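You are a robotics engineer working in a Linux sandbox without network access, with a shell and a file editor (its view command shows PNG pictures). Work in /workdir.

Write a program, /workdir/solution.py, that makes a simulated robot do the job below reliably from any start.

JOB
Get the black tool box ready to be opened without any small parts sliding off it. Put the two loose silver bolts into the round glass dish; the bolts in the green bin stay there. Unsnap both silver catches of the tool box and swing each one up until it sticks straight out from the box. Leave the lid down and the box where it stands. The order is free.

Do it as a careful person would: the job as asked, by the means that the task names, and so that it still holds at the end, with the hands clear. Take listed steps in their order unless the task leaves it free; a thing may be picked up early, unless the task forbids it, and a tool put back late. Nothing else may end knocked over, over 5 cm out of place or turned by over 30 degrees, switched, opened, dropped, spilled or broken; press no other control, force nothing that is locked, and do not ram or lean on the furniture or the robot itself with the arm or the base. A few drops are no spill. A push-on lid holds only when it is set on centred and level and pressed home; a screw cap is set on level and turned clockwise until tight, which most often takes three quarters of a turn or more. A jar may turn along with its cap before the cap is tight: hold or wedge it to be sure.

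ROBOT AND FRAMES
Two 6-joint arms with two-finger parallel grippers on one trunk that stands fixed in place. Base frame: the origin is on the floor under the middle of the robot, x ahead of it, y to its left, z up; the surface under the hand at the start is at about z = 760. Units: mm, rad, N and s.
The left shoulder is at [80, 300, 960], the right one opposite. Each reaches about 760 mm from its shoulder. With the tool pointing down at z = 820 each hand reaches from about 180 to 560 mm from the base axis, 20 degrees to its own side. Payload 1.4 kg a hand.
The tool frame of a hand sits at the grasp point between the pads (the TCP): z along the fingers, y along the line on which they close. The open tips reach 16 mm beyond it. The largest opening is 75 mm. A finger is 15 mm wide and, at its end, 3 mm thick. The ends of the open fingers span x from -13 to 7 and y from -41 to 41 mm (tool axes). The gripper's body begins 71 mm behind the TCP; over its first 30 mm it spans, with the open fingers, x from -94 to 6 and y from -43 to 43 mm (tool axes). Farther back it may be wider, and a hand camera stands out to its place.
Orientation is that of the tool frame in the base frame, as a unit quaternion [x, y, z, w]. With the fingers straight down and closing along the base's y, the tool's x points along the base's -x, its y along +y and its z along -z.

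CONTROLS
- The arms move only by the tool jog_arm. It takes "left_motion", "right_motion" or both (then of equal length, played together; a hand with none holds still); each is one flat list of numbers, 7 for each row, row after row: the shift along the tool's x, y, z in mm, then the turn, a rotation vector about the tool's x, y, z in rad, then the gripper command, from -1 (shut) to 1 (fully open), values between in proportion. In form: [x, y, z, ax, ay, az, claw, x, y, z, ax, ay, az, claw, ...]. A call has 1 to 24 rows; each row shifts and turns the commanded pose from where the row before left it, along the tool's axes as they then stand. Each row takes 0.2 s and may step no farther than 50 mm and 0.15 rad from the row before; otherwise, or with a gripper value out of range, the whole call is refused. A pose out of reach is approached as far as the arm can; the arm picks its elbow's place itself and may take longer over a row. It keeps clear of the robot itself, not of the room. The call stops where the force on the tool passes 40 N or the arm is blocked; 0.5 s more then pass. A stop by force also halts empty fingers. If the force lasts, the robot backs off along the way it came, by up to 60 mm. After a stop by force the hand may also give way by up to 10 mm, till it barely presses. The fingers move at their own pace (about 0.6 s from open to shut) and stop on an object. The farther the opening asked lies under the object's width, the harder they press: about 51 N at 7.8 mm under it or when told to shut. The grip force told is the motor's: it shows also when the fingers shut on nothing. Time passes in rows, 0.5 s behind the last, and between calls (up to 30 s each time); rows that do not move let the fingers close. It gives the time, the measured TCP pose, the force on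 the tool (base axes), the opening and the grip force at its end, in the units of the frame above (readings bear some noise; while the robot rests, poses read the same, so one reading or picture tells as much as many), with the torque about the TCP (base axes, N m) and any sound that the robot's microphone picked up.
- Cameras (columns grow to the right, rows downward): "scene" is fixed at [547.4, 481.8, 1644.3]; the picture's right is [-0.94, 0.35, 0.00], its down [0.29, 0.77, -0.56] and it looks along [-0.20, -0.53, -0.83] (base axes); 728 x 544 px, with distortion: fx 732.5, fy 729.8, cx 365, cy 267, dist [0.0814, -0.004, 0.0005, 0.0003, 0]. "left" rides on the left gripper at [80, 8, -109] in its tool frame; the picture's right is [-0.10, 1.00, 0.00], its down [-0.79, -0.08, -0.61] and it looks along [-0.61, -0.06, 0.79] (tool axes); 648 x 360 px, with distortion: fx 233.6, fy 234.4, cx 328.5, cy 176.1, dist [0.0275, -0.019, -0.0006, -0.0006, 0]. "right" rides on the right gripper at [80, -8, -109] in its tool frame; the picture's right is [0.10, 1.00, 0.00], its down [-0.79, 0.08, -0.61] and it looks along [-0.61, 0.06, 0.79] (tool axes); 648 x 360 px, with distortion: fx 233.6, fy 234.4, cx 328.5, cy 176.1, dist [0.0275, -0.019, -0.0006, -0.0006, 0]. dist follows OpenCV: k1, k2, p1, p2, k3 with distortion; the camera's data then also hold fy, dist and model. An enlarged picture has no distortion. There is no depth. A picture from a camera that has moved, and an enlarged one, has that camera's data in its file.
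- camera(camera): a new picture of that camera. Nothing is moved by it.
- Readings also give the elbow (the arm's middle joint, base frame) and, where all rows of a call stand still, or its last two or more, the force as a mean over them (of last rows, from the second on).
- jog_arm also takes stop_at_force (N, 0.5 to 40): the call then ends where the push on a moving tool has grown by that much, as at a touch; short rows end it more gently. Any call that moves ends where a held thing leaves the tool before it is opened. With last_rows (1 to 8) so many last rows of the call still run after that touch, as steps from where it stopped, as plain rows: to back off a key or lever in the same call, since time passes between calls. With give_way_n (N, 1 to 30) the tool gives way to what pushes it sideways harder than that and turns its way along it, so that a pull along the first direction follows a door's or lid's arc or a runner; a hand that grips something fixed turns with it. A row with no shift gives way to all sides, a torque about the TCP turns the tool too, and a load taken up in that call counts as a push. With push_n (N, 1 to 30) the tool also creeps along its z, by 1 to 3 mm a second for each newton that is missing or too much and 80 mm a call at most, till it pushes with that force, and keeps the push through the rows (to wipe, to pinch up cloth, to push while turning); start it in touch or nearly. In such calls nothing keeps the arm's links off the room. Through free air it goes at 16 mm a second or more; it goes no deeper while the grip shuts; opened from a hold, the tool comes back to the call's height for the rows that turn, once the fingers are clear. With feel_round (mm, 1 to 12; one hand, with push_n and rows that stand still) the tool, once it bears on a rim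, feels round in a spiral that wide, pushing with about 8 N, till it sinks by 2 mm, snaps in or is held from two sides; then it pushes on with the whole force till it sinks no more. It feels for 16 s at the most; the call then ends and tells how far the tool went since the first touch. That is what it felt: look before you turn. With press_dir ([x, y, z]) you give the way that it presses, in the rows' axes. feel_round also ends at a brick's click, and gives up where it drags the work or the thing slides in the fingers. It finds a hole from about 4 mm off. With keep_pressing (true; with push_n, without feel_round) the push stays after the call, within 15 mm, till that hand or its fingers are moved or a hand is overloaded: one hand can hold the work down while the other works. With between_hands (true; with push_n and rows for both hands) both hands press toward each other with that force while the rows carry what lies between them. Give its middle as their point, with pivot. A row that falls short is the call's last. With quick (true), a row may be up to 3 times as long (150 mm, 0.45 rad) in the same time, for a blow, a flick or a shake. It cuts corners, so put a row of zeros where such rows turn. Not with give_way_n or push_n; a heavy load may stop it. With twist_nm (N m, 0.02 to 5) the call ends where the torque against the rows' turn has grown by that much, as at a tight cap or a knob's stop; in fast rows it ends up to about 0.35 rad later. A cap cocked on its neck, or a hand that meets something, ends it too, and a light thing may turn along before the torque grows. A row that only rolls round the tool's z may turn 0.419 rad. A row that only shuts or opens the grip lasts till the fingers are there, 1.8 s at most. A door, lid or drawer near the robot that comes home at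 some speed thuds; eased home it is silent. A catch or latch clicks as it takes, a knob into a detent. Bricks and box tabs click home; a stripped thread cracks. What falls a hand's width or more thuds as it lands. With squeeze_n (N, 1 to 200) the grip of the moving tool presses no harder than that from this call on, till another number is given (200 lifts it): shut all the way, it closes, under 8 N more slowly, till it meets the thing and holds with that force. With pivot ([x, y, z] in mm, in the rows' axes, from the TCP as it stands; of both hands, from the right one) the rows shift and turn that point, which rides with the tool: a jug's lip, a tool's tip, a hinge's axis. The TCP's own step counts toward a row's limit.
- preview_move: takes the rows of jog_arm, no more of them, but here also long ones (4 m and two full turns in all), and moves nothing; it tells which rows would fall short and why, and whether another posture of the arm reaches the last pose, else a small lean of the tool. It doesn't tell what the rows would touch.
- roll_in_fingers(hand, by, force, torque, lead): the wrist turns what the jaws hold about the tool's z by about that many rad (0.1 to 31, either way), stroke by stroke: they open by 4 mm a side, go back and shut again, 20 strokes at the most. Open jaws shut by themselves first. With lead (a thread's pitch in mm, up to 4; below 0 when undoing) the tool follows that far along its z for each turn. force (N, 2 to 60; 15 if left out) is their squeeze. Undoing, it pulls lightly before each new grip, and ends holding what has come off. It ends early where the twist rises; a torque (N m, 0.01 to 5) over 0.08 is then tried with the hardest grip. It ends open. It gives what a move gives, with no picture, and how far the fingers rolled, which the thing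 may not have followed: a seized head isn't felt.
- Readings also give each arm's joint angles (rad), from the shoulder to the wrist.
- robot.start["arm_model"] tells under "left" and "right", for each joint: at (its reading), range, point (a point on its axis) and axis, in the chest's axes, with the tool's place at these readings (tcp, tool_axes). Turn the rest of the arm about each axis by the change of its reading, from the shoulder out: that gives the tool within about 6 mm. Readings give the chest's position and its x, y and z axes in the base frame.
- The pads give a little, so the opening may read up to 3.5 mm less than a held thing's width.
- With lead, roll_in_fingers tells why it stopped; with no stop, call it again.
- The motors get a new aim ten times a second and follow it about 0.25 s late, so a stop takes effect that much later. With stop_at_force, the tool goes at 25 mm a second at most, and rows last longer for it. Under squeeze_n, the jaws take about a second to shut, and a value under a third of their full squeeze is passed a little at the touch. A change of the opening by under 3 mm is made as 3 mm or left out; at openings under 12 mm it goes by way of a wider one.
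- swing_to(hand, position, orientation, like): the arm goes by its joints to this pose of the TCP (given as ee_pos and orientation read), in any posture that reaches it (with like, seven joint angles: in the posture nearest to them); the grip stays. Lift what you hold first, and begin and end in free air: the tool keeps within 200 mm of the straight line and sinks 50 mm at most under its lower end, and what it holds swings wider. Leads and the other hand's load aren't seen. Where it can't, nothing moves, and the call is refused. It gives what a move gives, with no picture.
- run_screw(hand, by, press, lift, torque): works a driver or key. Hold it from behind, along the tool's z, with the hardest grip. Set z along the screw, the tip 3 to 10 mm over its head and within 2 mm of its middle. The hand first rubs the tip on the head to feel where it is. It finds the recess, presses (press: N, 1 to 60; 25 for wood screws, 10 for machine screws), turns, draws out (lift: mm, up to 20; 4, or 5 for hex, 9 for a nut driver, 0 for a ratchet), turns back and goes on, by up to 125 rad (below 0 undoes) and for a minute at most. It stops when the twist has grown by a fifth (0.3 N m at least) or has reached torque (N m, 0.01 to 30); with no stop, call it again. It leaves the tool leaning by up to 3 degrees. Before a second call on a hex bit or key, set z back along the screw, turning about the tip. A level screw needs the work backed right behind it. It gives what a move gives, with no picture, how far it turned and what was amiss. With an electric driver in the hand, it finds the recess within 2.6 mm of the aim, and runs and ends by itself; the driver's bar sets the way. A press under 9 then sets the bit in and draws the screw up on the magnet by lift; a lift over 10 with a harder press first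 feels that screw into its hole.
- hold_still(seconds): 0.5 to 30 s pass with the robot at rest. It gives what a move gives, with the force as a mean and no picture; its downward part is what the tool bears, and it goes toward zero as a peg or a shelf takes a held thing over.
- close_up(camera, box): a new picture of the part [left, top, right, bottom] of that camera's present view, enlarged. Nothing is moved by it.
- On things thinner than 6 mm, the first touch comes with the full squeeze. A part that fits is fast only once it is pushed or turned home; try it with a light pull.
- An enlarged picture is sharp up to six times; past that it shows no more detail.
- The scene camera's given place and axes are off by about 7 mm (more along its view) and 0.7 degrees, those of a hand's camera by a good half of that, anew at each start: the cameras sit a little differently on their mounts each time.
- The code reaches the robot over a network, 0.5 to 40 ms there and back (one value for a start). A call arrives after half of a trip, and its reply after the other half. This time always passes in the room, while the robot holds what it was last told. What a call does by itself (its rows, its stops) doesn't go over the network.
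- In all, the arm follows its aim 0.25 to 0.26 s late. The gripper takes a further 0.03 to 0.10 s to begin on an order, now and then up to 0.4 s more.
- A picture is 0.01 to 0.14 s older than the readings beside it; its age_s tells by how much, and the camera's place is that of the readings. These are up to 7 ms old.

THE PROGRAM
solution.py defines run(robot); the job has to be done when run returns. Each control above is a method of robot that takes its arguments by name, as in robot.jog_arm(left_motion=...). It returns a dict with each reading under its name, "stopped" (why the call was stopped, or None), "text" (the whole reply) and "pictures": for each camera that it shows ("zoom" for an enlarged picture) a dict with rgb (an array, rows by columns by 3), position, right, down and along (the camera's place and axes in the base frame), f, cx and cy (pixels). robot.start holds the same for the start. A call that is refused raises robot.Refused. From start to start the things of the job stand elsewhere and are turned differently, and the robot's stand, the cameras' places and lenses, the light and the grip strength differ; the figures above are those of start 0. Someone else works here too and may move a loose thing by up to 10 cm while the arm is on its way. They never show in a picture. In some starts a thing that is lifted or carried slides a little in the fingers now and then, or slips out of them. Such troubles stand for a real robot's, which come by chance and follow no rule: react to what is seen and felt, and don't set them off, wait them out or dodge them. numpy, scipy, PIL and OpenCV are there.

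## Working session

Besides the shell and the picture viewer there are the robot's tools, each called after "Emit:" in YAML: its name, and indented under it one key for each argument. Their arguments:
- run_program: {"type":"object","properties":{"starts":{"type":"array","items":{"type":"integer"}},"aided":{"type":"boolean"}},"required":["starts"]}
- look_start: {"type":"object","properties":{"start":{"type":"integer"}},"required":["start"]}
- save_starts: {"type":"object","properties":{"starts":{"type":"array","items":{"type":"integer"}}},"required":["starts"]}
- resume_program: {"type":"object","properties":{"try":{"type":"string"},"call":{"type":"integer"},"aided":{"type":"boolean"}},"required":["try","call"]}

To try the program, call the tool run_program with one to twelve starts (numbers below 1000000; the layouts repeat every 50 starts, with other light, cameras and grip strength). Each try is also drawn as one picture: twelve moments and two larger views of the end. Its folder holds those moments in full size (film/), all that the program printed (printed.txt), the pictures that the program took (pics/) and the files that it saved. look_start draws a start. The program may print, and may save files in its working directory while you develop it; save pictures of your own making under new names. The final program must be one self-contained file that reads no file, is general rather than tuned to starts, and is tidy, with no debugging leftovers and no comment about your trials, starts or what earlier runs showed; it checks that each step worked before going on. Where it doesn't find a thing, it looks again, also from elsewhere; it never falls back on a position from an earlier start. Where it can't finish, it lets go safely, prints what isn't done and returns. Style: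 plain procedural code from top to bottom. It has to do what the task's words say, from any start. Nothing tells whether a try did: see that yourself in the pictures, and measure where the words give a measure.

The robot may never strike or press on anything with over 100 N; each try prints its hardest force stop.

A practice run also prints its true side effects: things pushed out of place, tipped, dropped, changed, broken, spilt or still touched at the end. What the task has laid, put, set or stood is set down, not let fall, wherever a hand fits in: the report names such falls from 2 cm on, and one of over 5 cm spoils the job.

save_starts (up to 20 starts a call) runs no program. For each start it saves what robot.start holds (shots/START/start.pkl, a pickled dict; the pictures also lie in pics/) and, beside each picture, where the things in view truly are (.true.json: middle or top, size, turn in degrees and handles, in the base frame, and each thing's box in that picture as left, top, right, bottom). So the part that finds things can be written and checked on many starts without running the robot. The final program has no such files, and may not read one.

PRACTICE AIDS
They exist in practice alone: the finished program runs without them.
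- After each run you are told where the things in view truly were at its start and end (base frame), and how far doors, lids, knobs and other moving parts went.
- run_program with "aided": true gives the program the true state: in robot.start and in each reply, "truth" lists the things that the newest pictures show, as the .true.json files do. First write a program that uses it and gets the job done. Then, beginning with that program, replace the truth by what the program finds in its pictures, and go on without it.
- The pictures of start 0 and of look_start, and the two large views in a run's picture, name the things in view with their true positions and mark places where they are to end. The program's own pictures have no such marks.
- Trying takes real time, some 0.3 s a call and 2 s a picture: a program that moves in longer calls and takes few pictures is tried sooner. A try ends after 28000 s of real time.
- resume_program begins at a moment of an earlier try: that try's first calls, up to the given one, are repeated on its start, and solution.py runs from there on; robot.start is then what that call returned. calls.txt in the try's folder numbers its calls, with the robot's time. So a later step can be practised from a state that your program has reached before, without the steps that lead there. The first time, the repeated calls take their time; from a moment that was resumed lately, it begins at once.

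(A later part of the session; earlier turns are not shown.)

```bash
cd /workdir/dev; cat see.py find.py
```

```text
# ---------------------------------------------------------------- looking
def place_view(job, estimate, view):
    """Refine a camera's estimate by the box's edges in a view, and note where the view was taken from."""
    shut_catches = [side for side in HANDS if job["catches"][side] < 4]
    view["placed"] = register(view, estimate, box_edges(camera_pose(view, estimate["x"])[0], shut_catches))
    view["pose"] = camera_pose(view, estimate["x"])
    return view


def start_job(robot):
    """Find the box in the scene picture and each hand camera's place from the fingers that it sees."""
    start = robot.start
    job = {"robot": robot, "reading": start, "bolts": [], "laid": [], "dish": None, "misses": [], "doubts": [],
           "let go": [LID_Z * UP], "catches": {side: 0.0 for side in HANDS}}
    job["scene"] = {"x": np.r_[620, 0, TABLE_Z, np.zeros(13)],
                    "cov": np.diag(np.r_[80, 130, 2, 0.15, [1e-4] * 6, 5, 5, 8, [0.009] * 3] ** 2)}
    view = place_view(job, job["scene"], make_view(start["pictures"]["scene"]))
    job["scene"]["eye"] = view["read_pos"]
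    box_spread = [12, 12, 2, 0.012] if view["placed"] else [80, 130, 2, 0.15]
    for name in HANDS:
        model = start["arm_model"][name]
        arm = {"name": name, "opening": 75.0, "lead": np.zeros(6), "load": [], "calibrated": False, "limits": np.array(model["range"])[JOINTS],
               "root": np.add(start["chest position"], np.multiply(model["point"][0], [1, 1, 0])),
               "x": np.r_[job["scene"]["x"][BOX_PART], np.zeros(12)],
               "cov": np.diag(np.r_[box_spread, [0.015] * 3, [0.05] * 3, 3.5, 3.5, 5.5, [0.005] * 3] ** 2)}
        arm["aim"] = joints(job, arm)
        view = make_view(start["pictures"][name])
        view.update(arm=arm, q=arm["aim"])
        register(view, arm, finger_edges(opening_of(job, arm)), in_tool=True)
        arm["lens"] = camera_pose(view, np.zeros(16), in_tool=True)[0]
        job[name] = arm
    return job


def hand_view(job, arm, picture):
    """A hand camera's picture, with the gripper marked as blocking the view."""
    view = make_view(picture)
    view.update(arm=arm, q=joints(job, arm))
    pose, half = camera_pose(view, arm["x"], in_tool=True), opening_of(job, arm) / 2
    for side in (-1, 1):
        for part in ([(9, 0, 16), (9, 3, 16), (-9, 0, 16), (9, 21, -50), (9, 0, -50), (-60, 0, -50)],
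                     [(9, 21, -50), (9, 0, -50), (-60, 0, -50), (9, 34, -71), (9, 0, -90), (-94, 0, -62)]):
            hide(view, (np.array(part) + [0, half, 0]) * [1, side, 1], pose, 3)
    hide(view, corners(np.array([[-94, -70, -95], [12, 70, -68]])), pose, 3)
    return view



def look(job, arm):
    """A new picture from a hand's camera; the box's edges in it refine where the hand is."""
    job["reading"] = job["robot"].hold_still(seconds=0.5)
    view = hand_view(job, arm, job["robot"].camera(camera=arm["name"])["pictures"][arm["name"]])
    arm["cov"] = arm["cov"] + np.diag(np.r_[0.6, 0.6, 0, 0.001, [0.0025] * 6, np.zeros(6)] ** 2)
    return place_view(job, arm, view)


def enlarge(job, camera, view, points):
    """An enlarged picture of the part of a view that shows these points."""
    pixels, size = project(view, points), np.array(view["clear"].shape[::-1])
    low = np.clip(pixels.min(0) - 12, 0, size - 60)
    high = np.clip(pixels.max(0) + 12, low + 60, size)
    return job["robot"].close_up(camera=camera, box=[int(v) for v in (*low, *high)])["pictures"]["zoom"]


def look_closer(job, arm, view, centre, size):
    zoom = hand_view(job, arm, enlarge(job, arm["name"], view, corners(centre + np.array([[-size, -size, 0], [size, size, 25]]))))
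    return dict(zoom, pose=camera_pose(zoom, arm["x"]))


def look_at_lid(job):
    """The lid in an enlarged picture of the scene camera."""
    job["scene"]["cov"] = job["scene"]["cov"] + np.diag(np.r_[3, 3, 0, 0.01, np.zeros(12)] ** 2)
    whole = place_view(job, job["scene"], make_view(job["robot"].camera(camera="scene")["pictures"]["scene"]))
    return place_view(job, job["scene"], make_view(enlarge(job, "scene", whole, corners(BOX)[1::2])))


# ---------------------------------------------------------------- finding bolts and the dish
def floor_plan(area, height, step):
    """A grid of points (rows along y, columns along x) over area = (x0, y0, x1, y1)."""
    x, y = np.meshgrid(np.arange(area[0], area[2] + 1.0, step), np.arange(area[1], area[3] + 1.0, step))
    return np.stack([x, y, np.full_like(x, height)], axis=-1)


def surface_hits(view, height):
    """For each pixel, the point where its sight line meets the level surface at height."""
    rows, columns = view["clear"].shape
    flat = (np.dstack(np.meshgrid(np.arange(columns), np.arange(rows))) - view["centre"]) / view["focal"]
    r2 = (flat ** 2).sum(2, keepdims=True)
    flat = flat / (1 + r2 * (view["dist"][0] + view["dist"][1] * r2))
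    eye, rays = view["pose"][0], np.dstack([flat, np.ones((rows, columns))]) @ view["pose"][1].T
    return eye + rays * np.abs(eye[2] - height) / np.maximum(-rays[..., 2:], 1e-3)


def surface_masks(view, height):
    """The pixels that show the lid or the table, and those where nothing of the box or the hand is in front."""
    eye, hits = view["pose"][0], surface_hits(view, height)
    clear = view["clear"] > 0
    for part in HANDLE + [[-1.5], [1.5]] if height == LID_Z else [BOX + [[-14, -4, -4], [4, 4, 4]]]:
        clear &= ~passes_through(eye, hits, part)
    limits = BOX[1, :2] - 3 if height == LID_Z else 900
    return clear & np.all(np.abs(hits[..., :2]) < limits, axis=-1), np.float32(clear)


def pixels_of(view, points):
    """Pixels for an array of points with three axes."""
    return project(view, points.reshape(-1, 3)).reshape(*points.shape[:2], 2)


def scale_at(view, point):
    """Pixels for each mm at a point."""
    return view["focal"][0] / np.linalg.norm(point - view["pose"][0])


def disc(radius):
    return cv2.getStructuringElement(cv2.MORPH_ELLIPSE, (2 * max(1, int(round(radius))) + 1,) * 2)


def masked_blur(values, mask, sigma):
    weight = mask.astype(np.float32)
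    return cv2.GaussianBlur(values * weight, (0, 0), sigma) / np.maximum(cv2.GaussianBlur(weight, (0, 0), sigma), 1e-3)


def metal_evidence(view, mask, scale):
    """From -1 to 1, how much a pixel looks like a bolt: streaked or bright, where lid and shadows are smooth."""
    grey = cv2.GaussianBlur(view["image"].mean(2), (0, 0), 0.6)
    kernel = disc(2 * scale)
    streaks = cv2.morphologyEx(grey, cv2.MORPH_CLOSE, kernel) - cv2.morphologyEx(grey, cv2.MORPH_OPEN, kernel)
    level = max(6.0, 3 * np.median(streaks[mask]))
    filled = np.where(mask, grey, masked_blur(grey, mask, 12 * scale))
    ground = cv2.medianBlur(np.uint8(np.clip(filled, 0, 255)), 2 * min(int(22 * scale), 100) + 1)
    streaked = np.where(mask, np.clip(1.5 * np.log(streaks / level + 1e-3), -1, 1), -1).astype(np.float32)
    bright, shaded = np.clip((grey - ground) / 30 - 0.3, 0, 0.7), np.clip((ground - grey) / 40 - 0.3, 0, 1)
    evidence = cv2.morphologyEx(streaked, cv2.MORPH_CLOSE, disc(3 * scale)) + bright - shaded
    return (np.clip(evidence, -1, 1) * mask).astype(np.float32)


def bolt_turn(yaw):
    """The axes of a lying bolt, which rests on its head and on the end of its shank."""
    return turn(2, yaw) @ turn(1, 0.07)


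def bolt_model(eye):
    """For an eye in the bolt's frame: its visible edges, and weighted points on and around its shank."""
    side = unit(np.cross([1, 0, 0], eye))
    rows = [edge_points(np.array([-22, 0, 0]) + r * side, np.array([30, 0, 0]) + r * side, 14) for r in (-5, 5)]
    angles = np.arange(7) * np.pi / 3
    hexagon = HEAD_RADIUS * np.column_stack([0 * angles, np.cos(angles), np.sin(angles)])
    facing_eye = [(a + b) @ (eye - (a + b) / 2) > 0 for a, b in zip(hexagon[:-1], hexagon[1:])]
    for k in range(6):
        if facing_eye[k] or facing_eye[k - 1]:
            rows.append(edge_points(hexagon[k] + [-29, 0, 0], hexagon[k] + [-22, 0, 0], 2))
        for x, end_seen in ((-29, eye[0] < -29), (-22, eye[0] > -22)):
            if facing_eye[k] or end_seen:
                rows.append(edge_points(hexagon[k] + [x, 0, 0], hexagon[k + 1] + [x, 0, 0], 2))
        if facing_eye[k] or eye[0] > 29:
            rows.append(edge_points(0.55 * hexagon[k] + [29, 0, 0], 0.55 * hexagon[k + 1] + [29, 0, 0], 1))
    edges = np.vstack(rows)
    spots = [(x, r, 1.0) for x in range(-20, 29, 4) for r in (-2.5, 0, 2.5)]
    spots += [(x, r, -0.5) for x in range(-8, 29, 4) for r in (-9, 9)] + [(38, r, -1.0) for r in (-3, 0, 3)]
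    spots += [(x, r, 1.0) for x in (-27, -23) for r in (-8, -5, 5, 8)] + [(-40, r, -1.0) for r in (-6, -3, 0, 3, 6)]
    spots = np.array([(x, *(r * side[1:]), weight) for x, r, weight in spots])
    edges = edges[~passes_through(eye, edges[:, :3], np.array([[-28.5, -7, -7], [-22.5, 7, 7]]))]
    return edges, spots


def prepare_outlines(view, scale):
    """Bring out the sharp edges of a view, and not the soft ones of shadows, given its pixels for each mm."""
    view["reach"] = max(1.0, 0.6 * scale)
    fine, coarse = (cv2.GaussianBlur(view["image"], (0, 0), width * view["reach"]) for width in (0.6, 2.5))
    view["sharp"] = fine - 0.7 * coarse


def edge_fit(view, clear, pos, axes, edges, level):
    """From 0 to 1, how much contrast lies across a model's edges at each of many poses."""
    pixels = pixels_of(view, place_points(pos, axes, edges[:, :3]))
    along = view["reach"] * unit(pixels_of(view, place_points(pos, axes, edges[:, :3] + edges[:, 3:])) - pixels)
    across = along @ [[0, 1], [-1, 0]]
    step, drift = (np.linalg.norm(sample(view["sharp"], pixels + d) - sample(view["sharp"], pixels - d), axis=-1)
                   for d in (across, along))
    contrast = np.maximum(step - drift, 0)
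    seen = sample(clear, pixels) > 0.99
    return np.where(seen, contrast ** 2 / (contrast ** 2 + level ** 2), 0.3).mean(1)


def fit_bolt(view, clear, evidence, spot, yaw):
    """The bolt that best fits the picture near a spot, with its head at either end."""
    fits = []
    for heading in (yaw, yaw + np.pi):
        edges, spots = bolt_model((view["pose"][0] - spot) @ bolt_turn(heading))

        def pose_of(trials):
            return spot + trials[..., :2] @ turn(2, heading).T[:2], bolt_turn(heading + trials[..., 2])

        def cost_of(trials):
            pos, axes = pose_of(trials)
            pixels = pixels_of(view, place_points(pos, axes, spots[:, :3]))
            cover = sample(evidence, pixels) @ spots[:, 3] / np.abs(spots[:, 3]).sum()
            return -edge_fit(view, clear, pos, axes, edges, 7) - 0.4 * cover

        best, cost = best_choice(cost_of, (-20, -6, -0.25), (20, 6, 0.25), 8000)
        fits.append({"pos": pose_of(best)[0], "yaw": heading + best[2], "score": -cost})
    return max(fits, key=lambda bolt: bolt["score"])


def refit_bolt(view, bolt):
    """The small shift across the line of sight that lays a known bolt on the picture, and how well it fits."""
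    eye, clear = view["pose"][0], surface_masks(view, bolt["floor"])[1]
    prepare_outlines(view, scale_at(view, bolt["pos"]))
    edges = bolt_model((eye - bolt["pos"]) @ bolt_turn(bolt["yaw"]))[0]
    left = unit(np.cross(UP, bolt["pos"] - eye))
    across = np.array([left, np.cross(unit(bolt["pos"] - eye), left)])

    def cost_of(trials):
        fit = edge_fit(view, clear, bolt["pos"] + trials[:, :2] @ across, bolt_turn(bolt["yaw"] + trials[:, 2]), edges, 7)
        return 0.002 * (trials[:, :2] ** 2).sum(1) - fit

    best, cost = best_choice(cost_of, (-8, -7, -0.12), (8, 7, 0.12), 6000)
    return best[:2] @ across, -cost


def match_bolts(view, clear, evidence, area, height, limit):
    """Up to limit bolts in an area, the likeliest first."""
    grid = floor_plan(area, height + BOLT_AXIS_Z, 1.0)
    plan = sample(evidence, pixels_of(view, grid))
    yaws, strokes, found = np.radians(np.arange(0, 180, 7.5)), [], []
    offsets = floor_plan((-27, -27, 27, 27), 0, 1.0)
    for yaw in yaws:
        stroke = np.all(np.abs(offsets @ turn(2, yaw))[..., :2] <= [26, 3.5], axis=-1)
        strokes.append(np.float32(stroke / stroke.sum()))
    while len(found) < limit:
        scores = np.array([cv2.filter2D(plan, -1, stroke, borderType=cv2.BORDER_CONSTANT) for stroke in strokes])
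        k, row, column = np.unravel_index(scores.argmax(), scores.shape)
        if scores.max() < 0.05:
            break
        bolt = fit_bolt(view, clear, evidence, grid[row, column], yaws[k])
        found.append(dict(bolt, floor=height))
        for taken in (bolt, {"pos": grid[row, column], "yaw": yaws[k]}):
            plan = np.where(bolt_distance(grid, taken) < 4, np.minimum(plan, 0), plan)
    found.sort(key=lambda bolt: -bolt["score"])
    return [bolt for k, bolt in enumerate(found) if all(bolt_distance(bolt["pos"], b) > 3 for b in found[:k])]


def colourfulness(view, bolt):
    """How much the colour varies over a bolt's shank, or leans to blue; bare metal is an even grey."""
    side = unit(np.cross(bolt_axis(bolt), view["pose"][0] - bolt["pos"]))
    shank = np.linspace(-20, 27, 12)[:, None, None] * bolt_axis(bolt) + np.linspace(-2.5, 2.5, 5)[:, None] * side
    tones = np.log(sample(cv2.GaussianBlur(view["image"], (0, 0), 1), pixels_of(view, bolt["pos"] + shank)) + 1)
    blue, green = (np.percentile(tones @ mix, (10, 90)) for mix in ([-1, 0, 1], [-0.5, 1, -0.5]))
    return np.ptp(blue) + np.ptp(green) + max(blue[1], 0)


def find_bolts(view, area, height, limit):
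    """The bolts that a view shows in an area of the lid, the table or the dish's floor."""
    surface, clear = surface_masks(view, height)
    if surface.sum() < 500:
        return []
    scale = scale_at(view, np.r_[np.add(area[:2], area[2:]) / 2, height])
    prepare_outlines(view, scale)
    found = match_bolts(view, clear, metal_evidence(view, surface, scale), area, height, limit)
    return [dict(bolt, colour=colourfulness(view, bolt)) for bolt in found]


def dish_outline(view, centres, margin):
    """Pixels around the outline of dishes at these centres, a margin outside of it."""
    angles = np.linspace(0, 2 * np.pi, 40, endpoint=False)
    outward = np.column_stack([np.cos(angles), np.sin(angles), 0 * angles])
    wall_seen = (view["pose"][0] - centres) @ outward.T > DISH_RADIUS
    return pixels_of(view, centres[:, None] + (DISH_RADIUS + margin) * outward + DISH_HEIGHT * ~wall_seen[..., None] * UP)


def find_dish(view, area):
    """The centre of the dish's base and how sure it is: the glass is paler than the wood all around its outline."""
    image = cv2.GaussianBlur(view["image"], (0, 0), 0.7)
    pale, clear = np.minimum(image[..., 2] / (image[..., 0] + 1), 1), surface_masks(view, 0)[1]

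    def fit(centres, margin, full):
        inside, outside = (dish_outline(view, centres, side * margin) for side in (-1, 1))
        seen = np.minimum(sample(clear, inside), sample(clear, outside)) > 0.99
        return (np.clip((sample(pale, inside) - sample(pale, outside)) / full, -1, 1) * seen).mean(1)

    centres = floor_plan(area, 0, 4.0).reshape(-1, 3)
    centre = centres[fit(centres, 6, 0.15).argmax()]
    centre = centre + best_choice(lambda shift: -fit(centre + shift, 1.5, 0.3), (-9, -9, -8), (9, 9, 8), 3000)[0]
    return centre, fit(centre[None], 3, 0.12)[0]


def find_catch_angle(view, side):
    """How many degrees a catch is swung up, and how well its outline fits there."""
    hinge = catch_point(side, 0, np.zeros(3))
    edges = np.vstack(catch_edges(side, 0)) - np.r_[hinge, 0, 0, 0]
    prepare_outlines(view, scale_at(view, hinge))

    def cost_of(trials):
        fit = edge_fit(view, view["clear"], hinge + trials[:, 1:], turn(1, np.radians(trials[:, 0])), edges, 10)
        return 0.003 * (trials[:, 1:] ** 2).sum(1) - fit

    best, cost = best_choice(cost_of, (0, -4, -4, -4), (105, 4, 4, 4), 12000)
    return best[0], -cost
```

```bash
cd /workdir/dev; cat plan.py
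```

```text
# ---------------------------------------------------------------- choosing poses
def short_of(value, wanted, scale):
    return (np.maximum(wanted - value, 0) / scale) ** 2


def outward(arm):
    return -1.0 if arm["name"] == "right" else 1.0


def bearing_of(arm, point):
    root = into_box(arm["x"], arm["root"], np.eye(3))[0]
    return np.degrees(np.arctan2(point[1] - root[1], point[0] - root[0]))


def reach_cost(arm, pos, axes):
    """A cost for poses near the end of the arm's reach or of a joint's range; very high beyond."""
    yaw = turn(2, arm["x"][3])
    true, stretch = inverse(arm, pos @ yaw.T + arm["x"][:3], yaw @ axes)
    room = np.minimum(true - arm["limits"][:, 0], arm["limits"][:, 1] - true) - np.abs(arm["x"][JOINT_PART])
    cost = short_of(stretch, 10, 5) + short_of(room, 0.2, 0.15).sum(-1)
    return cost + short_of(stretch, 1.5, 0.1) + short_of(room, 0.06, 0.005).sum(-1)


def with_costly_part(cost, count, rest_of):
    """Add a part that is slow to reckon to the count lowest costs, and rule out the others."""
    best = np.argsort(cost)[:count]
    total = cost + 1e4
    total[best] = cost[best] + rest_of(best)
    return total


def reaching(arm, point, heading, tilt, roll):
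    """Tool axes with the heading counted from the way to a point; steep fingers may head any way."""
    return facing(bearing_of(arm, point) + heading * np.interp(tilt, (0, 40), (3, 1)), tilt, roll)


def plan_view(job, arm, target, radius, distance, heading, tilt, roll):
    """A pose from which the hand's camera sees a disc around a target, as near as can be to the one wished."""
    # A hand that is rolled onto its side looks down steeply with the edge of its camera's wide field.
    wish = np.array([heading, tilt, roll, -0.8 * np.sin(np.radians(roll)), distance])
    leeway = np.array([55, 30, 50, 0.4, 0.5 * distance])
    rim = target + radius * turn(2, np.arange(6) * np.pi / 3)[..., 0] + 8 * UP

    def pose_of(trials):
        axes = facing(trials[..., 0], trials[..., 1], trials[..., 2])
        sight = unit(np.multiply.outer(trials[..., 3], [0, 1, 0]) + [-0.33, 0, 1]) * trials[..., 4:]
        return target - (axes @ (sight + arm["lens"])[..., None])[..., 0], axes

    def cost_of(trials):
        pos, axes = pose_of(trials)
        cost = 10 * (((trials - wish) / leeway) ** 2).sum(1) + reach_cost(arm, pos, axes) + short_of(pos[:, 2], 90, 10)
        cost += 5 * hidden_by_box((pos + axes @ arm["lens"])[:, None], rim, 0).sum(1)
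        return with_costly_part(cost, 400, lambda k: short_of(clearance(job, arm, pos[k], axes[k], 75), 35, 3))

    best, cost = best_choice(cost_of, wish - leeway * [1, 1, 1, 1, 0.5], wish + leeway, 4000)
    return pose_of(best) if cost < 45 else None


def lid_hidden(job, arm, q):
    """The share of the lid that an arm at these joint angles hides from the scene camera."""
    tcp, axes = forward(arm, q)
    elbow = arm["root"] + (turn(2, q[..., 0]) @ (SHOULDER + turn(1, q[..., 1]) @ UPPER_ARM)[..., None])[..., 0]
    wrist, eye = tcp - axes @ (HAND + WRIST), job["scene"]["eye"]
    links = [np.linspace(a, b, 5) for a, b in ((arm["root"], elbow), (elbow, wrist), (wrist, tcp))]
    spots = np.concatenate(links + [(tcp + axes @ arm["lens"])[None]]) - eye
    lid = floor_plan((-90, -180, 90, 180), LID_Z, 45).reshape(-1, 3) @ turn(2, arm["x"][3]).T + arm["x"][:3]
    off_sight = (spots ** 2).sum(-1, keepdims=True) - (spots @ unit(lid - eye).T) ** 2
    return (off_sight.min(0) < ARM_RADIUS ** 2).mean(-1)


def plan_rest(job, arm):
    """A pose clear of everything, in which an arm leaves the scene camera's view of the lid free."""
    wish, leeway = np.array([7, 240, 1030]), np.array([45, 200, 80])

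    def pose_of(trials):
        heading = trials[..., 0] * outward(arm)
        pos = arm["root"] * [1, 1, 0] + turn(2, np.radians(heading))[..., 0] * trials[..., 1:2] + trials[..., 2:] * UP
        return into_box(arm["x"], pos, facing(heading, 26))

    def cost_of(trials):
        pos, axes = pose_of(trials)
        cost = (((trials - wish) / leeway) ** 2).sum(1) + 30 * lid_hidden(job, arm, solve(arm, pos, axes)[0])
        return cost + short_of(clearance(job, arm, pos, axes, 75), 70, 5) + reach_cost(arm, pos, axes)

    return pose_of(best_choice(cost_of, (0, 220, 920), (55, REST_REACH[arm["name"]], 1080), 1000)[0])


def pinch_pose(bolt, axes, along, aside, opening):
    """TCP for taking a bolt at a place along it, with the lower fingertip on the surface under it."""
    close = axes[..., 1] * np.where(axes[..., 2:, 1] < 0, -1, 1)
    slope, sideways = close[..., 2], unit(close * [1, 1, 0])
    down = unit(close * slope[..., None] - [0, 0, 1])
    corner = 0.5 + 6.5 * np.clip(4 * (down * axes[..., 0]).sum(-1), -1, 1)
    tip = axes[..., 0] * corner[..., None] + axes[..., 2] * 16
    drop = np.maximum(6 * axes[..., 2, 0], -7 * axes[..., 2, 0]) - 16 * axes[..., 2, 2]
    tip_height = drop + slope * (SHANK_RADIUS + 3) + tip[..., 2]
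    # With a sloping pinch, the lower finger goes a little past the bolt's place to be sure to get under it.
    past = (BOLT_AXIS_Z - tip_height) * slope / np.sqrt(1.001 - slope ** 2) + 3 * slope
    pos = bolt["pos"] + np.multiply.outer(along, bolt_axis(bolt)) + sideways * (past + aside)[..., None] - tip
    pos[..., 2] = bolt["floor"] + drop + slope * (opening / 2 + 3)
    return pos


def held_place(bolt, pos, axes, along):
    """The middle and the axis of a bolt in the tool's frame once the pads have shut on it."""
    grip = ((bolt["pos"] + np.multiply.outer(along, bolt_axis(bolt)) - pos)[..., None, :] @ axes)[..., 0, :]
    axis = unit(bolt_turn(bolt["yaw"])[:, 0] @ axes * [1, 0, 1])
    return grip * [1, 0, 1] - np.asarray(along)[..., None] * axis, axis


def tried_before(job, bolt, axes):
    """A cost for hand poses like those with which this bolt was missed where it lies."""
    return sum(4.0 * (np.linalg.norm(place - bolt["pos"]) < 12) * (0.25 + ((axes * tried).sum((1, 2)) > 2.9))
               for place, tried in job["misses"])


def plan_pinch(job, arm, bolt):
    """The best way for an arm to take a bolt; pads that close on a steep slope or askew squeeze it out."""
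    # Less is risked with a bolt that would fall off the lid if it were squeezed out.
    to_edge = (BOX[1] - np.abs(bolt["pos"]))[:2].min() if bolt["floor"] == LID_Z else np.inf
    safe_angle = np.interp(to_edge, (20, 45), (20, 34))

    def cost_of(trials):
        along, aside, opening = trials[:, 3:].T
        axes = reaching(arm, bolt["pos"], *trials[:, :3].T)
        slope = np.degrees(np.arcsin(np.abs(axes[:, 2, 1])))
        skew = np.degrees(np.arcsin(np.abs(unit(axes[:, :, 1] * [1, 1, 0]) @ bolt_axis(bolt))))
        wide, shut = (pinch_pose(bolt, axes, along, aside, width) for width in (opening, 2 * SHANK_RADIUS))
        cost = (slope / 25) ** 2 + (skew / 22) ** 2 + ((along + 2) / 14) ** 2 + (trials[:, 1] / 80) ** 2
        cost += short_of(-slope, -32, 3) + short_of(-skew, -32, 4) + (aside / 3) ** 2 + ((opening - 34) / 20) ** 2
        cost += short_of(safe_angle, slope + skew / 2, 4) + reach_cost(arm, wide, axes) + tried_before(job, bolt, axes)

        def tightness(k):
            gap = np.minimum(clearance(job, arm, wide[k], axes[k], opening[k], [bolt], tips_down=True),
                             clearance(job, arm, shut[k], axes[k], 2 * SHANK_RADIUS, [bolt], tips_down=True))
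            room = bolt_distance(place_points(wide[k], axes[k], hand_spheres(arm, opening[k])[0]), bolt).min(-1)
            middle, axis = held_place(bolt, shut[k], axes[k], along[k])
            head = np.linalg.norm(FINGER[FINGER[:, 1] == 0] - (middle - 24 * axis)[:, None], axis=-1).min(-1)
            return (short_of(gap, 10, 3) + short_of(gap, 2, 0.5) + short_of(room, 8, 3) + short_of(room, 2, 0.5)
                    + short_of(head - HEAD_RADIUS, 5, 2))

        return with_costly_part(cost, 1500, tightness)

    best, cost = best_choice(cost_of, (-55, 0, -118, -14, -6, 16), (55, 75, 118, 24, 6, 44), 40000)
    axes = reaching(arm, bolt["pos"], *best[:3])
    return {"kind": "pinch", "arm": arm, "bolt": bolt, "axes": axes, "along": best[3], "aside": best[4],
            "opening": best[5], "pos": pinch_pose(bolt, axes, *best[3:]), "cost": cost}


def plan_drag(job, arm, bolt):
    """A shift that slides a bolt clear of things: to the front of the lid, or into the open on the table."""
    on_lid = bolt["floor"] == LID_Z
    past_handle = bolt["pos"][1] * outward(arm) < HANDLE_BLOCK[0, 1]
    goal = np.array([-50, bolt["pos"][1] if past_handle else 145 * outward(arm)]) if on_lid else bolt["pos"][:2]
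    low, high = ((-55, -150), (60, 150)) if on_lid else (goal - 60, goal + 60)
    spheres, shares = np.array(bolt_spheres(bolt["pos"], bolt_axis(bolt))), np.linspace(0, 1, 15)

    def cost_of(ends):
        shifts = shares[:, None] * ((ends - bolt["pos"][:2]) @ np.eye(3)[:2])[:, None]
        points = spheres[:, :3] + shifts[:, :, None]
        walls = np.inf if on_lid else cuboid_distance(points, BOX)
        gaps = (np.minimum(things_distance(job, points, [bolt]), walls) - spheres[:, 3]).min(-1)
        needed = np.minimum(gaps[:, :1] - 1 + 0.1 * np.linalg.norm(shifts, axis=-1), 12)
        return (((ends - goal) / 50) ** 2).sum(1) + short_of(gaps[:, -1], 40, 20) + short_of(gaps, needed, 1).sum(1)

    return np.r_[best_choice(cost_of, low, high, 2000)[0] - bolt["pos"][:2], 0]


def rake_pose(bolt, axes, along, beyond, opening):
    """TCP for resting the back of the lower finger on a bolt, with its tip so far beyond the place of touch."""
    sole = np.stack([0.5 - 6.5 * np.clip(4 * axes[..., 2, 0], -1, 1),
                     -np.sign(axes[..., 2, 1]) * (opening / 2 + 3.5), 16 - beyond], axis=-1)
    top = bolt["pos"] + np.multiply.outer(along, bolt_turn(bolt["yaw"])[:, 0]) + SHANK_RADIUS * UP
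    return top - (axes @ sole[..., None])[..., 0]


def plan_rake(job, arm, bolt):
    """The best way for an arm to slide a bolt that lies awkwardly to a better place, or part of the way there."""
    drag = plan_drag(job, arm, bolt)
    ridge = FINGER[(FINGER[:, 1] > 0) & (FINGER[:, 0] == 7) & (FINGER[:, 2] < 0)]

    def cost_of(trials):
        along, beyond, opening, share = trials[:, 3:].T
        axes = reaching(arm, bolt["pos"], *trials[:, :3].T)
        pos, shift = rake_pose(bolt, axes, along, beyond, opening), np.outer(share, drag)
        cost = (axes[:, 2, 0] / 0.45) ** 2 + ((along + 4) / 18) ** 2 + ((beyond - 10) / 4) ** 2 + (opening / 60) ** 2
        cost += ((trials[:, 1] - 55) / 30) ** 2 + short_of(np.abs(axes[:, 2, 1]), 0.5, 0.05) + 8 * (1 - share)
        cost += short_of(np.linalg.norm(shift, axis=1), 30, 2) + short_of(BOLT_LENGTH / 2 - along, 11, 2)
        cost += tried_before(job, bolt, axes)
        cost += reach_cost(arm, pos, axes) + reach_cost(arm, pos + shift, axes)
        # A first, quick look at whether the back of the lower finger gets past the handle.
        back = ridge + np.multiply.outer(opening, [[0, 0.5, 0]])
        back[..., 1] *= -np.sign(axes[:, 2:, 1])
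        cost += short_of(cuboid_distance(place_points(pos, axes, back), HANDLE_BLOCK).min(1), 4, 1)

        def tightness(k):
            gap = np.min([clearance(job, arm, pos[k] + part * shift[k] - 2 * UP, axes[k], opening[k], [bolt], True)
                          for part in (0, 0.25, 0.6, 1)], axis=0)
            return short_of(gap, 9, 3) + short_of(gap, 2, 0.5)

        return with_costly_part(cost, 1200, tightness)

    best, cost = best_choice(cost_of, (-60, 35, -118, -27, 3, 0, 0.25), (60, 82, 118, 27, 14, 70, 1), 60000)
    axes = reaching(arm, bolt["pos"], *best[:3])
    return {"kind": "rake", "arm": arm, "bolt": bolt, "axes": axes, "opening": best[5], "drag": best[6] * drag,
            "pos": rake_pose(bolt, axes, *best[3:6]), "cost": cost}


def plan_draw(job, arm, bolt):
    """The best way for an arm to reach through the handle and draw a bolt from under or behind it to the front."""
    if bolt["floor"] != LID_Z or bolt["pos"][0] < -20:
        return {"cost": np.inf}
    centres, radii = hand_spheres(arm, UNDER_BAR_OPENING)
    spheres, shares = np.array(bolt_spheres(bolt["pos"], bolt_axis(bolt))), np.linspace(0, 1, 9)

    def pose_of(trials):
        axes = facing(trials[..., 0], UNDER_BAR_TILT, 90 * np.sign(trials[..., 1]))
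        pos = rake_pose(bolt, axes, trials[..., 2], trials[..., 3], UNDER_BAR_OPENING)
        return pos, axes, np.stack([-55 - pos[..., 0], trials[..., 4], 0 * pos[..., 0]], axis=-1)

    def cost_of(trials):
        pos, axes, drag = pose_of(trials)
        cost = ((trials[:, 2] + 12) / 18) ** 2 + ((trials[:, 3] - 12) / 4) ** 2 + (trials[:, 4] / 80) ** 2
        cost += reach_cost(arm, pos, axes) + reach_cost(arm, pos + drag, axes) + tried_before(job, bolt, axes)

        def tightness(k):
            points, shifts = place_points(pos[k], axes[k], centres), shares[:, None, None, None] * drag[k, None]
            depth = (cuboid_distance(points, HANDLE_BLOCK) - radii)[:, centres[:, 2] < -60].min(1)
            hand = (things_distance(job, points + shifts, [bolt, "bar"]) - radii).min((0, 2))
            load = (things_distance(job, spheres[:, :3] + shifts, [bolt, "bar"]) - spheres[:, 3]).min((0, 2))
            return short_of(np.minimum(depth, hand), 9, 3) + short_of(hand, 3, 0.5) + short_of(load, 8, 4)

        return with_costly_part(cost, 600, tightness)

    best, cost = best_choice(cost_of, (-40, -1, -24, 4, -60), (40, 1, 18, 18, 60), 6000)
    pos, axes, drag = pose_of(best)
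    return {"kind": "draw", "arm": arm, "bolt": bolt, "axes": axes, "opening": UNDER_BAR_OPENING, "drag": drag,
            "pos": pos + drag, "cost": cost}


def plan_hover(job, move):
    """A place over the start of a move from which the hand's camera shows the bolt between the fingers."""
    arm, bolt, axes = move["arm"], move["bolt"], move["axes"]
    points = bolt["pos"] + np.outer(np.linspace(-27, 27, 7), bolt_axis(bolt))
    near = above(arm, move["pos"], axes, 16)

    def cost_of(shifts):
        pos = move["pos"] + shifts
        eye = (pos + axes @ arm["lens"])[:, None]
        rays = (points - eye) @ axes
        slant = rays[..., 0] / rays[..., 2]
        cost = (((shifts - 45 * UP) / 40) ** 2).sum(1) + 0.3 * reach_cost(arm, pos, axes)
        cost += (short_of(slant, -0.54, 0.06) + short_of(-slant, 0.08, 0.04) + 6 * hidden_by_box(eye, points, 2)
                 + short_of(unit(eye - points)[..., 2], 0.45, 0.12)).mean(1)

        def tightness(k):
            gaps = [clearance(job, arm, place, axes, move["opening"]) for place in (pos[k], (pos[k] + near) / 2)]
            return short_of(gaps[0], 18, 4) + short_of(gaps[1], 8, 2)

        return with_costly_part(cost, 200, tightness)

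    return move["pos"] + best_choice(cost_of, (-90, -70, 25), (50, 70, 130), 3000)[0]


def bolt_spheres(middle, axis):
    """Rows of centre and radius that cover a bolt, head first."""
    return [(*(middle + along * axis), radius) for along, radius in ((-23, HEAD_RADIUS), (-8, 6), (8, 6), (24, 6))]


def plan_release(job, arm, place, aside):
    """TCP and tool axes that lay the held bolt down near a place, as level and as clear of everything as can be."""
    load = np.array(arm["load"])[:, :3]
    axis, middle = unit(load[-1] - load[0]), load.mean(0)
    centres, radii = hand_spheres(arm, RELEASE_OPENING)
    low = centres[:, 2] > -35

    def pose_of(trials):
        axes = reaching(arm, place, *trials[..., :3].T)
        pos = place - axes @ middle + trials[..., 3:] @ np.eye(3)[:2]
        pos[..., 2] = place[2] - (axes[..., 2, :] @ centres[low].T - radii[low]).min(-1)
        return pos, axes

    def cost_of(trials):
        pos, axes = pose_of(trials)
        cost = (np.degrees(np.arcsin(axes[:, 2] @ axis)) / 8) ** 2 + (trials[:, 1] / 60) ** 2 + (trials[:, 2] / 120) ** 2
        cost += (np.degrees(np.arcsin(axes[:, 2, 1])) / 25) ** 2 + reach_cost(arm, pos, axes)
        cost += reach_cost(arm, pos + 45 * UP, axes)
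        cost += short_of(np.abs(np.cross(axes @ axis, axes @ middle + pos - place)[:, 2]), aside, 2)

        def tightness(k):
            gap = np.minimum(clearance(job, arm, pos[k], axes[k], RELEASE_OPENING, tips_down=True),
                             clearance(job, arm, pos[k] + 12 * UP, axes[k], RELEASE_OPENING, tips_down=True))
            return short_of(gap, 10, 2.5) + short_of(gap, 2, 1)

        return with_costly_part(cost, 2000, tightness)

    return pose_of(best_choice(cost_of, (-55, 0, -118, -20, -20), (55, 70, 118, 20, 20), 40000)[0])


def above(arm, pos, axes, height):
    """A place at a height above pos, drawn in toward the shoulder as far as the reach demands."""
    inward = unit((into_box(arm["x"], arm["root"], np.eye(3))[0] - pos) * [1, 1, 0])
    places = pos + height * UP + np.outer(np.arange(0, 60, 2), inward)
    return places[solve(arm, places, axes, spare=2.0)[1].argmax()]


def plan_lift(job, arm, pos, axes):
    """Where to lift a bolt to: up and, if there is room, away from the front edge, over which it could be lost."""
    inward = above(arm, pos + [max(0, -45 - pos[0]), 0, 0], axes, 45)
    way = np.linspace(pos, inward, 7)
    gaps = clearance(job, arm, way, axes, 2 * SHANK_RADIUS, tips_down=True)
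    return inward if arm["load"] and gaps[1:].min() > min(gaps[0], 12) else above(arm, pos, axes, 45)
```

```bash
cd /workdir/dev; cat task.py
```

```text
# ---------------------------------------------------------------- looking around
def move_to(job, arm, pose):
    """Travel to a pose, opening the hand on the way unless it holds a bolt."""
    return travel(job, arm, *pose, None if arm["load"] else 75)


def go_home(job, arm):
    """Take the hand out of the way, to where it overlooks the table beside the box."""
    pose = plan_rest(job, arm)
    return move_to(job, arm, pose) or move_to(job, arm, pose)


def look_from(job, arm, target, radius, distance, heading, tilt):
    """A view of a disc around a target from about this distance, heading and tilt; None if there is none."""
    pose = plan_view(job, arm, np.array(target, float), radius, distance, heading, tilt)
    return look(job, arm) if pose and move_to(job, arm, pose) else None


def calibrate(job, arm):
    """Learn the errors of an arm's readings from looking at the box in quite different postures."""
    if arm["calibrated"]:
        return
    side, placed = outward(arm), 0
    root, target = into_box(arm["x"], arm["root"], np.eye(3))[0], np.array([-40, 50 * side])
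    for out, height, swing, tilt, roll in ((380, 150, -8, 60, 0), (390, 300, 15, 44, -25), (420, 320, -5, 42, 30),
                                           (330, 260, 5, 48, 0), (350, 330, 20, 38, 0)):
        pos = np.r_[root[:2], height] + turn(2, np.radians(bearing_of(arm, target) + swing * side))[:, 0] * out
        axes = facing(np.degrees(np.arctan2(*(target - pos[:2])[::-1])), tilt, roll * side)
        if placed < 3 and clearance(job, arm, pos, axes, 75) > 30 and move_to(job, arm, (pos, axes)):
            placed += look(job, arm)["placed"]
    if placed < 2:
        raise Stuck("the %s hand's camera does not recognise the tool box" % arm["name"])
    arm["calibrated"] = True


def around(point, reach):
    return point[0] - reach, point[1] - reach, point[0] + reach, point[1] + reach


def spot_dish(job, view, area):
    """Note where a view shows the dish, with the bolts in it going along; False if it does not show it."""
    centre, sure = find_dish(view, area)
    if sure < 0.45:
        return False
    for bolt in job["laid"]:
        bolt["pos"] = bolt["pos"] + centre - job["dish"]
    job["dish"] = centre
    return True


def locate_dish(job, arm):
    """Look over the table beside the box from one place after another until the dish shows."""
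    go_home(job, arm)
    if spot_dish(job, look(job, arm), TABLE_AREA):
        return
    for spot in TABLE_SPOTS:
        view = look_from(job, arm, spot, 90, 330, bearing_of(arm, spot), 12)
        if view and spot_dish(job, view, around(spot, 150)):
            return
    raise Stuck("the glass dish is not to be seen")


def from_dish_centre(job, bolt):
    return np.linalg.norm((bolt["pos"] - job["dish"])[:2])


def check_dish(job, arm, expected):
    """Note the bolts that lie in the dish, looking from several sides until it shows the expected number."""
    job["laid"] = []
    for swing, tilt in ((0, 15), (-35, 20), (35, 20), (0, 35)):
        view = look_from(job, arm, job["dish"], DISH_RADIUS, 230, bearing_of(arm, job["dish"]) + swing, tilt)
        if not view:
            continue
        if not spot_dish(job, view, around(job["dish"], 120)):
            locate_dish(job, arm)
            continue
        dish = job["dish"]
        zoom = look_closer(job, arm, view, dish, DISH_RADIUS)
        found = [bolt for bolt in find_bolts(zoom, around(dish, DISH_RADIUS), dish[2] + DISH_FLOOR, 3)
                 if bolt["score"] > 0.7 and bolt["colour"] < 0.6 and from_dish_centre(job, bolt) < DISH_RADIUS - 15]
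        job["laid"] = max(job["laid"], found[:2], key=len)
        if len(job["laid"]) >= expected:
            return


def search_bolt(job, arm):
    """A loose bolt on the lid or the table, sought with the hand's camera outward from where bolts were let go."""
    spots = np.array(LID_SPOTS + TABLE_SPOTS)
    for spot in sorted(spots, key=lambda spot: np.linalg.norm((spot - job["let go"])[:, :2], axis=1).min()):
        view = look_from(job, arm, spot, 70, 260, bearing_of(arm, spot), 35 if spot[2] else 15)
        if view:
            zoom = look_closer(job, arm, view, spot, 100)
            for bolt in find_bolts(zoom, around(spot, 100), spot[2], 3):
                if bolt["score"] > 0.72 and bolt["colour"] < 0.6 and from_dish_centre(job, bolt) > DISH_RADIUS:
                    return [bolt]
    return []


def find_loose_bolts(job, arm):
    """The bolts that the scene camera shows on the lid, or else one that is missing from the dish."""
    go_home(job, arm)
    view = look_at_lid(job)
    found = [bolt for bolt in find_bolts(view, LID_AREA, LID_Z, 4) if view["placed"] and bolt["score"] > 0.68]
    if found:
        return found[:2]
    check_dish(job, arm, 2)
    found = search_bolt(job, arm) if len(job["laid"]) < 2 else []
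    go_home(job, arm)
    return found


# ---------------------------------------------------------------- the bolts
def choose_move(job):
    """The easiest pinch of a bolt, or else a way to slide one clear; the left hand serves only in need."""
    best = {"cost": 250}
    for name, plan, extra in (("right", plan_pinch, 0), ("right", plan_rake, 5), ("right", plan_draw, 8),
                              ("left", plan_pinch, 10), ("left", plan_rake, 15), ("left", plan_draw, 15)):
        if best["cost"] > extra:
            for move in [plan(job, job[name], bolt) for bolt in job["bolts"]]:
                if move["cost"] + extra < best["cost"]:
                    best = dict(move, cost=move["cost"] + extra)
    if "arm" not in best:
        raise Stuck("a bolt lies out of reach")
    return best


def hover_over(job, move):
    """Bring the fingers over the bolt and correct its place by the hand's camera; False if it has gone."""
    arm, bolt = move["arm"], move["bolt"]
    if not travel(job, arm, plan_hover(job, move), move["axes"], move["opening"]):
        job["misses"].append((bolt["pos"], move["axes"]))
        return False
    shift, fit = refit_bolt(look(job, arm), bolt)
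    if fit > 0.4:
        for thing in (bolt, move):
            thing["pos"] = thing["pos"] + shift * [1, 1, 0]
        return True
    # A bolt that was doubted here before and then found here again is only hard to see from this side.
    job["doubts"].append(bolt["pos"])
    return sum(np.linalg.norm(place - bolt["pos"]) < 5 for place in job["doubts"]) > 1


def close_in(job, arm, pos, axes, height):
    """Bring the tool to a height above a place and exactly over it."""
    near = above(arm, pos, axes, height)
    glide(job, arm, near, axes, 10)
    trim(job, arm, near, axes, height_weight=0.1)


def rake_bolt(job, rake):
    """Rest the back of a finger on the bolt and slide the bolt along under it."""
    arm, pos, axes = rake["arm"], rake["pos"], rake["axes"]
    close_in(job, arm, pos, axes, 16)
    if glide(job, arm, pos - 13 * UP, axes, 5):
        # The wrist bends down a little, which keeps the fingertip pressing where the gripper's body meets the lid.
        nod = np.array([0, 0, 0, 0.025, 0, 0])
        arm["lead"] = arm["lead"] + nod
        play(job, arm, (arm["aim"] + nod)[None])
        glide(job, arm, pos - 13 * UP + rake["drag"], axes, 6)
    glide(job, arm, above(arm, hand_pose(job, arm)[0], axes, 45), axes, 12)


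def draw_through_handle(job, draw):
    """Slide the lower finger under the handle's bar onto the bolt, press on it and draw it out to the front."""
    arm, front, axes, drag = (draw[key] for key in ("arm", "pos", "axes", "drag"))
    nod = from_rotvec(np.radians(2.5) * unit(np.cross(UP, axes[:, 2])))
    raised, pressing = nod.T @ axes, nod @ axes
    glide(job, arm, front + 5 * UP, raised, 8)
    for share in (0, 0.7):
        glide(job, arm, front - share * drag + 5 * UP, raised, 5)
        trim(job, arm, front - share * drag + 5 * UP, raised)
        if np.linalg.norm(hand_pose(job, arm)[0] - front + share * drag - 5 * UP) > 5:
            break
    else:
        glide(job, arm, front - drag + 5 * UP, raised, 5)
        glide(job, arm, front - drag - 5 * UP, pressing, 5)
        glide(job, arm, front - 5 * UP, pressing, 5)
    glide(job, arm, front + 5 * UP, raised, 5)
    glide(job, arm, above(arm, front, axes, 45), axes, 12)


def slide_bolt(job, move):
    """Slide a bolt to a better place, where it is taken to lie until it has been looked for again."""
    bolt = move["bolt"]
    job["misses"].append((bolt["pos"], move["axes"]))
    if move["kind"] == "rake":
        rake_bolt(job, move)
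    else:
        draw_through_handle(job, move)
    bolt["pos"] = bolt["pos"] + move["drag"]


def holds_bolt(job, arm):
    """Whether a bolt is between the shut fingers; where it has gone, the place is noted."""
    if arm["load"] and not (arm["opening"] == 0 and 4.5 < opening_of(job, arm) < 23):
        arm["load"] = []
        job["let go"].append(hand_pose(job, arm)[0])
    return bool(arm["load"])


def take_bolt(job, pinch):
    """Set the fingertips down beside the bolt, shut them along the surface and lift; True if it is held."""
    arm, bolt, axes, opening = (pinch[key] for key in ("arm", "bolt", "axes", "opening"))
    wide, narrow, shut = (pinch_pose(bolt, axes, pinch["along"], pinch["aside"], width) for width in (opening, 14, 10))
    close_in(job, arm, wide, axes, 16)
    if glide(job, arm, wide - 11 * UP, axes, 5):
        glide(job, arm, narrow - 11 * UP, axes, 5, (opening, 14))
        glide(job, arm, shut - 11 * UP, axes, 5)
        set_opening(job, arm, 0)
    arm["load"] = bolt_spheres(*held_place(bolt, shut, axes, pinch["along"]))
    if not holds_bolt(job, arm):
        set_opening(job, arm, opening)
    job["bolts"] = [other for other in job["bolts"] if other is not bolt]
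    glide(job, arm, plan_lift(job, arm, shut, axes), axes, 12)
    if holds_bolt(job, arm):
        return True
    job["bolts"].append(bolt)
    job["misses"].append((bolt["pos"], axes))
    return False


def set_down(job, arm, pos, axes):
    """Lower the held bolt onto the surface, let go and rise."""
    for height in (36, 22):
        close_in(job, arm, pos, axes, height)
    glide(job, arm, pos - 5 * UP, axes, 5)
    set_opening(job, arm, RELEASE_OPENING)
    arm["load"] = []
    job["let go"].append(pos)
    glide(job, arm, above(arm, pos, axes, 55), axes, 12)


def lay_in_dish(job, arm):
    """Lay the held bolt in the dish, aiming by a look from just above it."""
    for _ in range(5):
        planned = job["dish"]
        pos, axes = plan_release(job, arm, planned + DISH_FLOOR * UP, 0 if job["laid"] else 11)
        # A tilted hand stays a little short of the dish, so that its camera shows all of it.
        short = 100 * max(0, -axes[2, 0] - 0.3) * axes[:, 0] * [1, 1, 0]
        arrived = travel(job, arm, above(arm, pos + short, axes, 50), axes)
        if not holds_bolt(job, arm):
            return
        if not spot_dish(job, look(job, arm), around(planned, 130)):
            locate_dish(job, arm)
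        elif arrived and np.linalg.norm(job["dish"] - planned) < 20:
            set_down(job, arm, pos + job["dish"] - planned, axes)
            return
    raise Stuck("the hand does not get over the dish")


def lay_on_lid(job, arm):
    """Lay the held bolt on the front of the lid, where both hands reach it."""
    pos, axes = plan_release(job, arm, np.array([-55, -20, LID_Z]), 0)
    if travel(job, arm, above(arm, pos, axes, 50), axes) and holds_bolt(job, arm):
        look(job, arm)
        set_down(job, arm, pos, axes)


def move_bolts(job, arm):
    """Get the two loose bolts into the dish."""
    calibrate(job, arm)
    go_home(job, job["left"])
    locate_dish(job, arm)
    for _ in range(16):
        job["bolts"] = find_loose_bolts(job, arm) if len(job["laid"]) < 2 else []
        if not job["bolts"]:
            break
        move = choose_move(job)
        if not move["arm"]["calibrated"]:
            calibrate(job, move["arm"])
        elif hover_over(job, move):
            if move["kind"] != "pinch":
                slide_bolt(job, move)
            elif take_bolt(job, move):
                if move["arm"] is arm:
                    lay_in_dish(job, arm)
                    check_dish(job, arm, len(job["laid"]) + 1)
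                else:
                    lay_on_lid(job, move["arm"])
        go_home(job, move["arm"])
    if len(job["laid"]) < 2:
        raise Stuck("the dish holds %d of the two bolts" % len(job["laid"]))


# ---------------------------------------------------------------- the catches
def measure_catch(job, arm):
    """Note the angle of the catch on an arm's side, looking from other places if the first is not clear."""
    side, best = arm["name"], (0.0, 0.0)
    for swing, tilt in ((25, 42), (40, 35), (10, 48)):
        view = look_from(job, arm, catch_point(side, 45, np.array([0, 0, -25])), 10, 250, -swing * outward(arm), tilt)
        if view:
            best = max(best, find_catch_angle(view, side), key=lambda fit: fit[1])
        if best[1] > 0.55:
            break
    if best[1] < 0.35:
        raise Stuck("the %s catch is not to be seen" % side)
    job["catches"][side] = best[0]
    return best[0]


def swing_catch(job, arm, degrees):
    """Turn the hand, with the catch in it, about the catch's hinge."""
    hinge = catch_point(arm["name"], 0, np.zeros(3))
    pos, axes = pose_at(arm, arm["aim"] - arm["lead"])
    spins = turn(1, np.radians(np.linspace(0, degrees, 2 + int(abs(degrees) / 3.5))[1:]))
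    path, reached = solve(arm, hinge + spins @ (pos - hinge), spins @ axes)
    if reached[0]:
        play(job, arm, path[np.logical_and.accumulate(reached)] + arm["lead"])


def work_catch(job, arm, angle, shy):
    """Take the catch by its sides and swing it up as far as the hand can in one go; False if the grip missed."""
    side, snapped = arm["name"], angle < 12
    tilts = np.arange(72 if snapped else 80, 55, -2)
    axes = facing(0, tilts)
    if snapped:
        pos = np.array([-106.8 - 0.5 * shy, CATCH_Y[side], 77.5 - shy]) - 16 * axes[..., 2]
    else:
        pos = catch_point(side, angle, np.array([-9.5, 0, -50])) - 6 * axes[..., 2]
    k = (solve(arm, pos, axes)[1] & solve(arm, pos - 55 * axes[..., 2], axes)[1]).argmax()
    pos, axes, tilt = pos[k], axes[k], tilts[k]
    if not travel(job, arm, pos - 55 * axes[:, 2], axes, 54):
        return False
    look(job, arm)
    for back in (25, 0):
        glide(job, arm, pos - back * axes[:, 2], axes, 8)
        trim(job, arm, pos - back * axes[:, 2], axes)
    set_opening(job, arm, 0)
    gripped = 25 < opening_of(job, arm) < 34
    if gripped:
        degrees = 35 if snapped else min(90 - angle, tilt - 15)
        swing_catch(job, arm, degrees)
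        job["catches"][side] = angle + degrees
    set_opening(job, arm, 54)
    pos, axes = hand_pose(job, arm)
    glide(job, arm, pos - 50 * axes[:, 2] - [15, 0, 0], axes, 12)
    return gripped


def open_catch(job, arm):
    """Unsnap the catch on an arm's side and swing it up until it sticks straight out."""
    calibrate(job, arm)
    missed = 0
    for _ in range(7):
        angle = measure_catch(job, arm)
        if abs(angle - 90) < 6:
            return
        missed += not work_catch(job, arm, angle, (0, 3, -3)[missed % 3])
    raise Stuck("the %s catch does not stick straight out" % arm["name"])


# ---------------------------------------------------------------- the job
def clear_hand(job, arm):
    """Lay down what a hand may still hold and take it away."""
    if holds_bolt(job, arm):
        lay_on_lid(job, arm)
    if not go_home(job, arm):
        print("Not done: the %s hand could not be drawn back" % arm["name"])


def run(robot):
    job = start_job(robot)
    for step, name in ((move_bolts, "right"), (open_catch, "right"), (open_catch, "left")):
        try:
            step(job, job[name])
        except Stuck as trouble:
            print("Not done:", trouble)
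        clear_hand(job, job[name])
```

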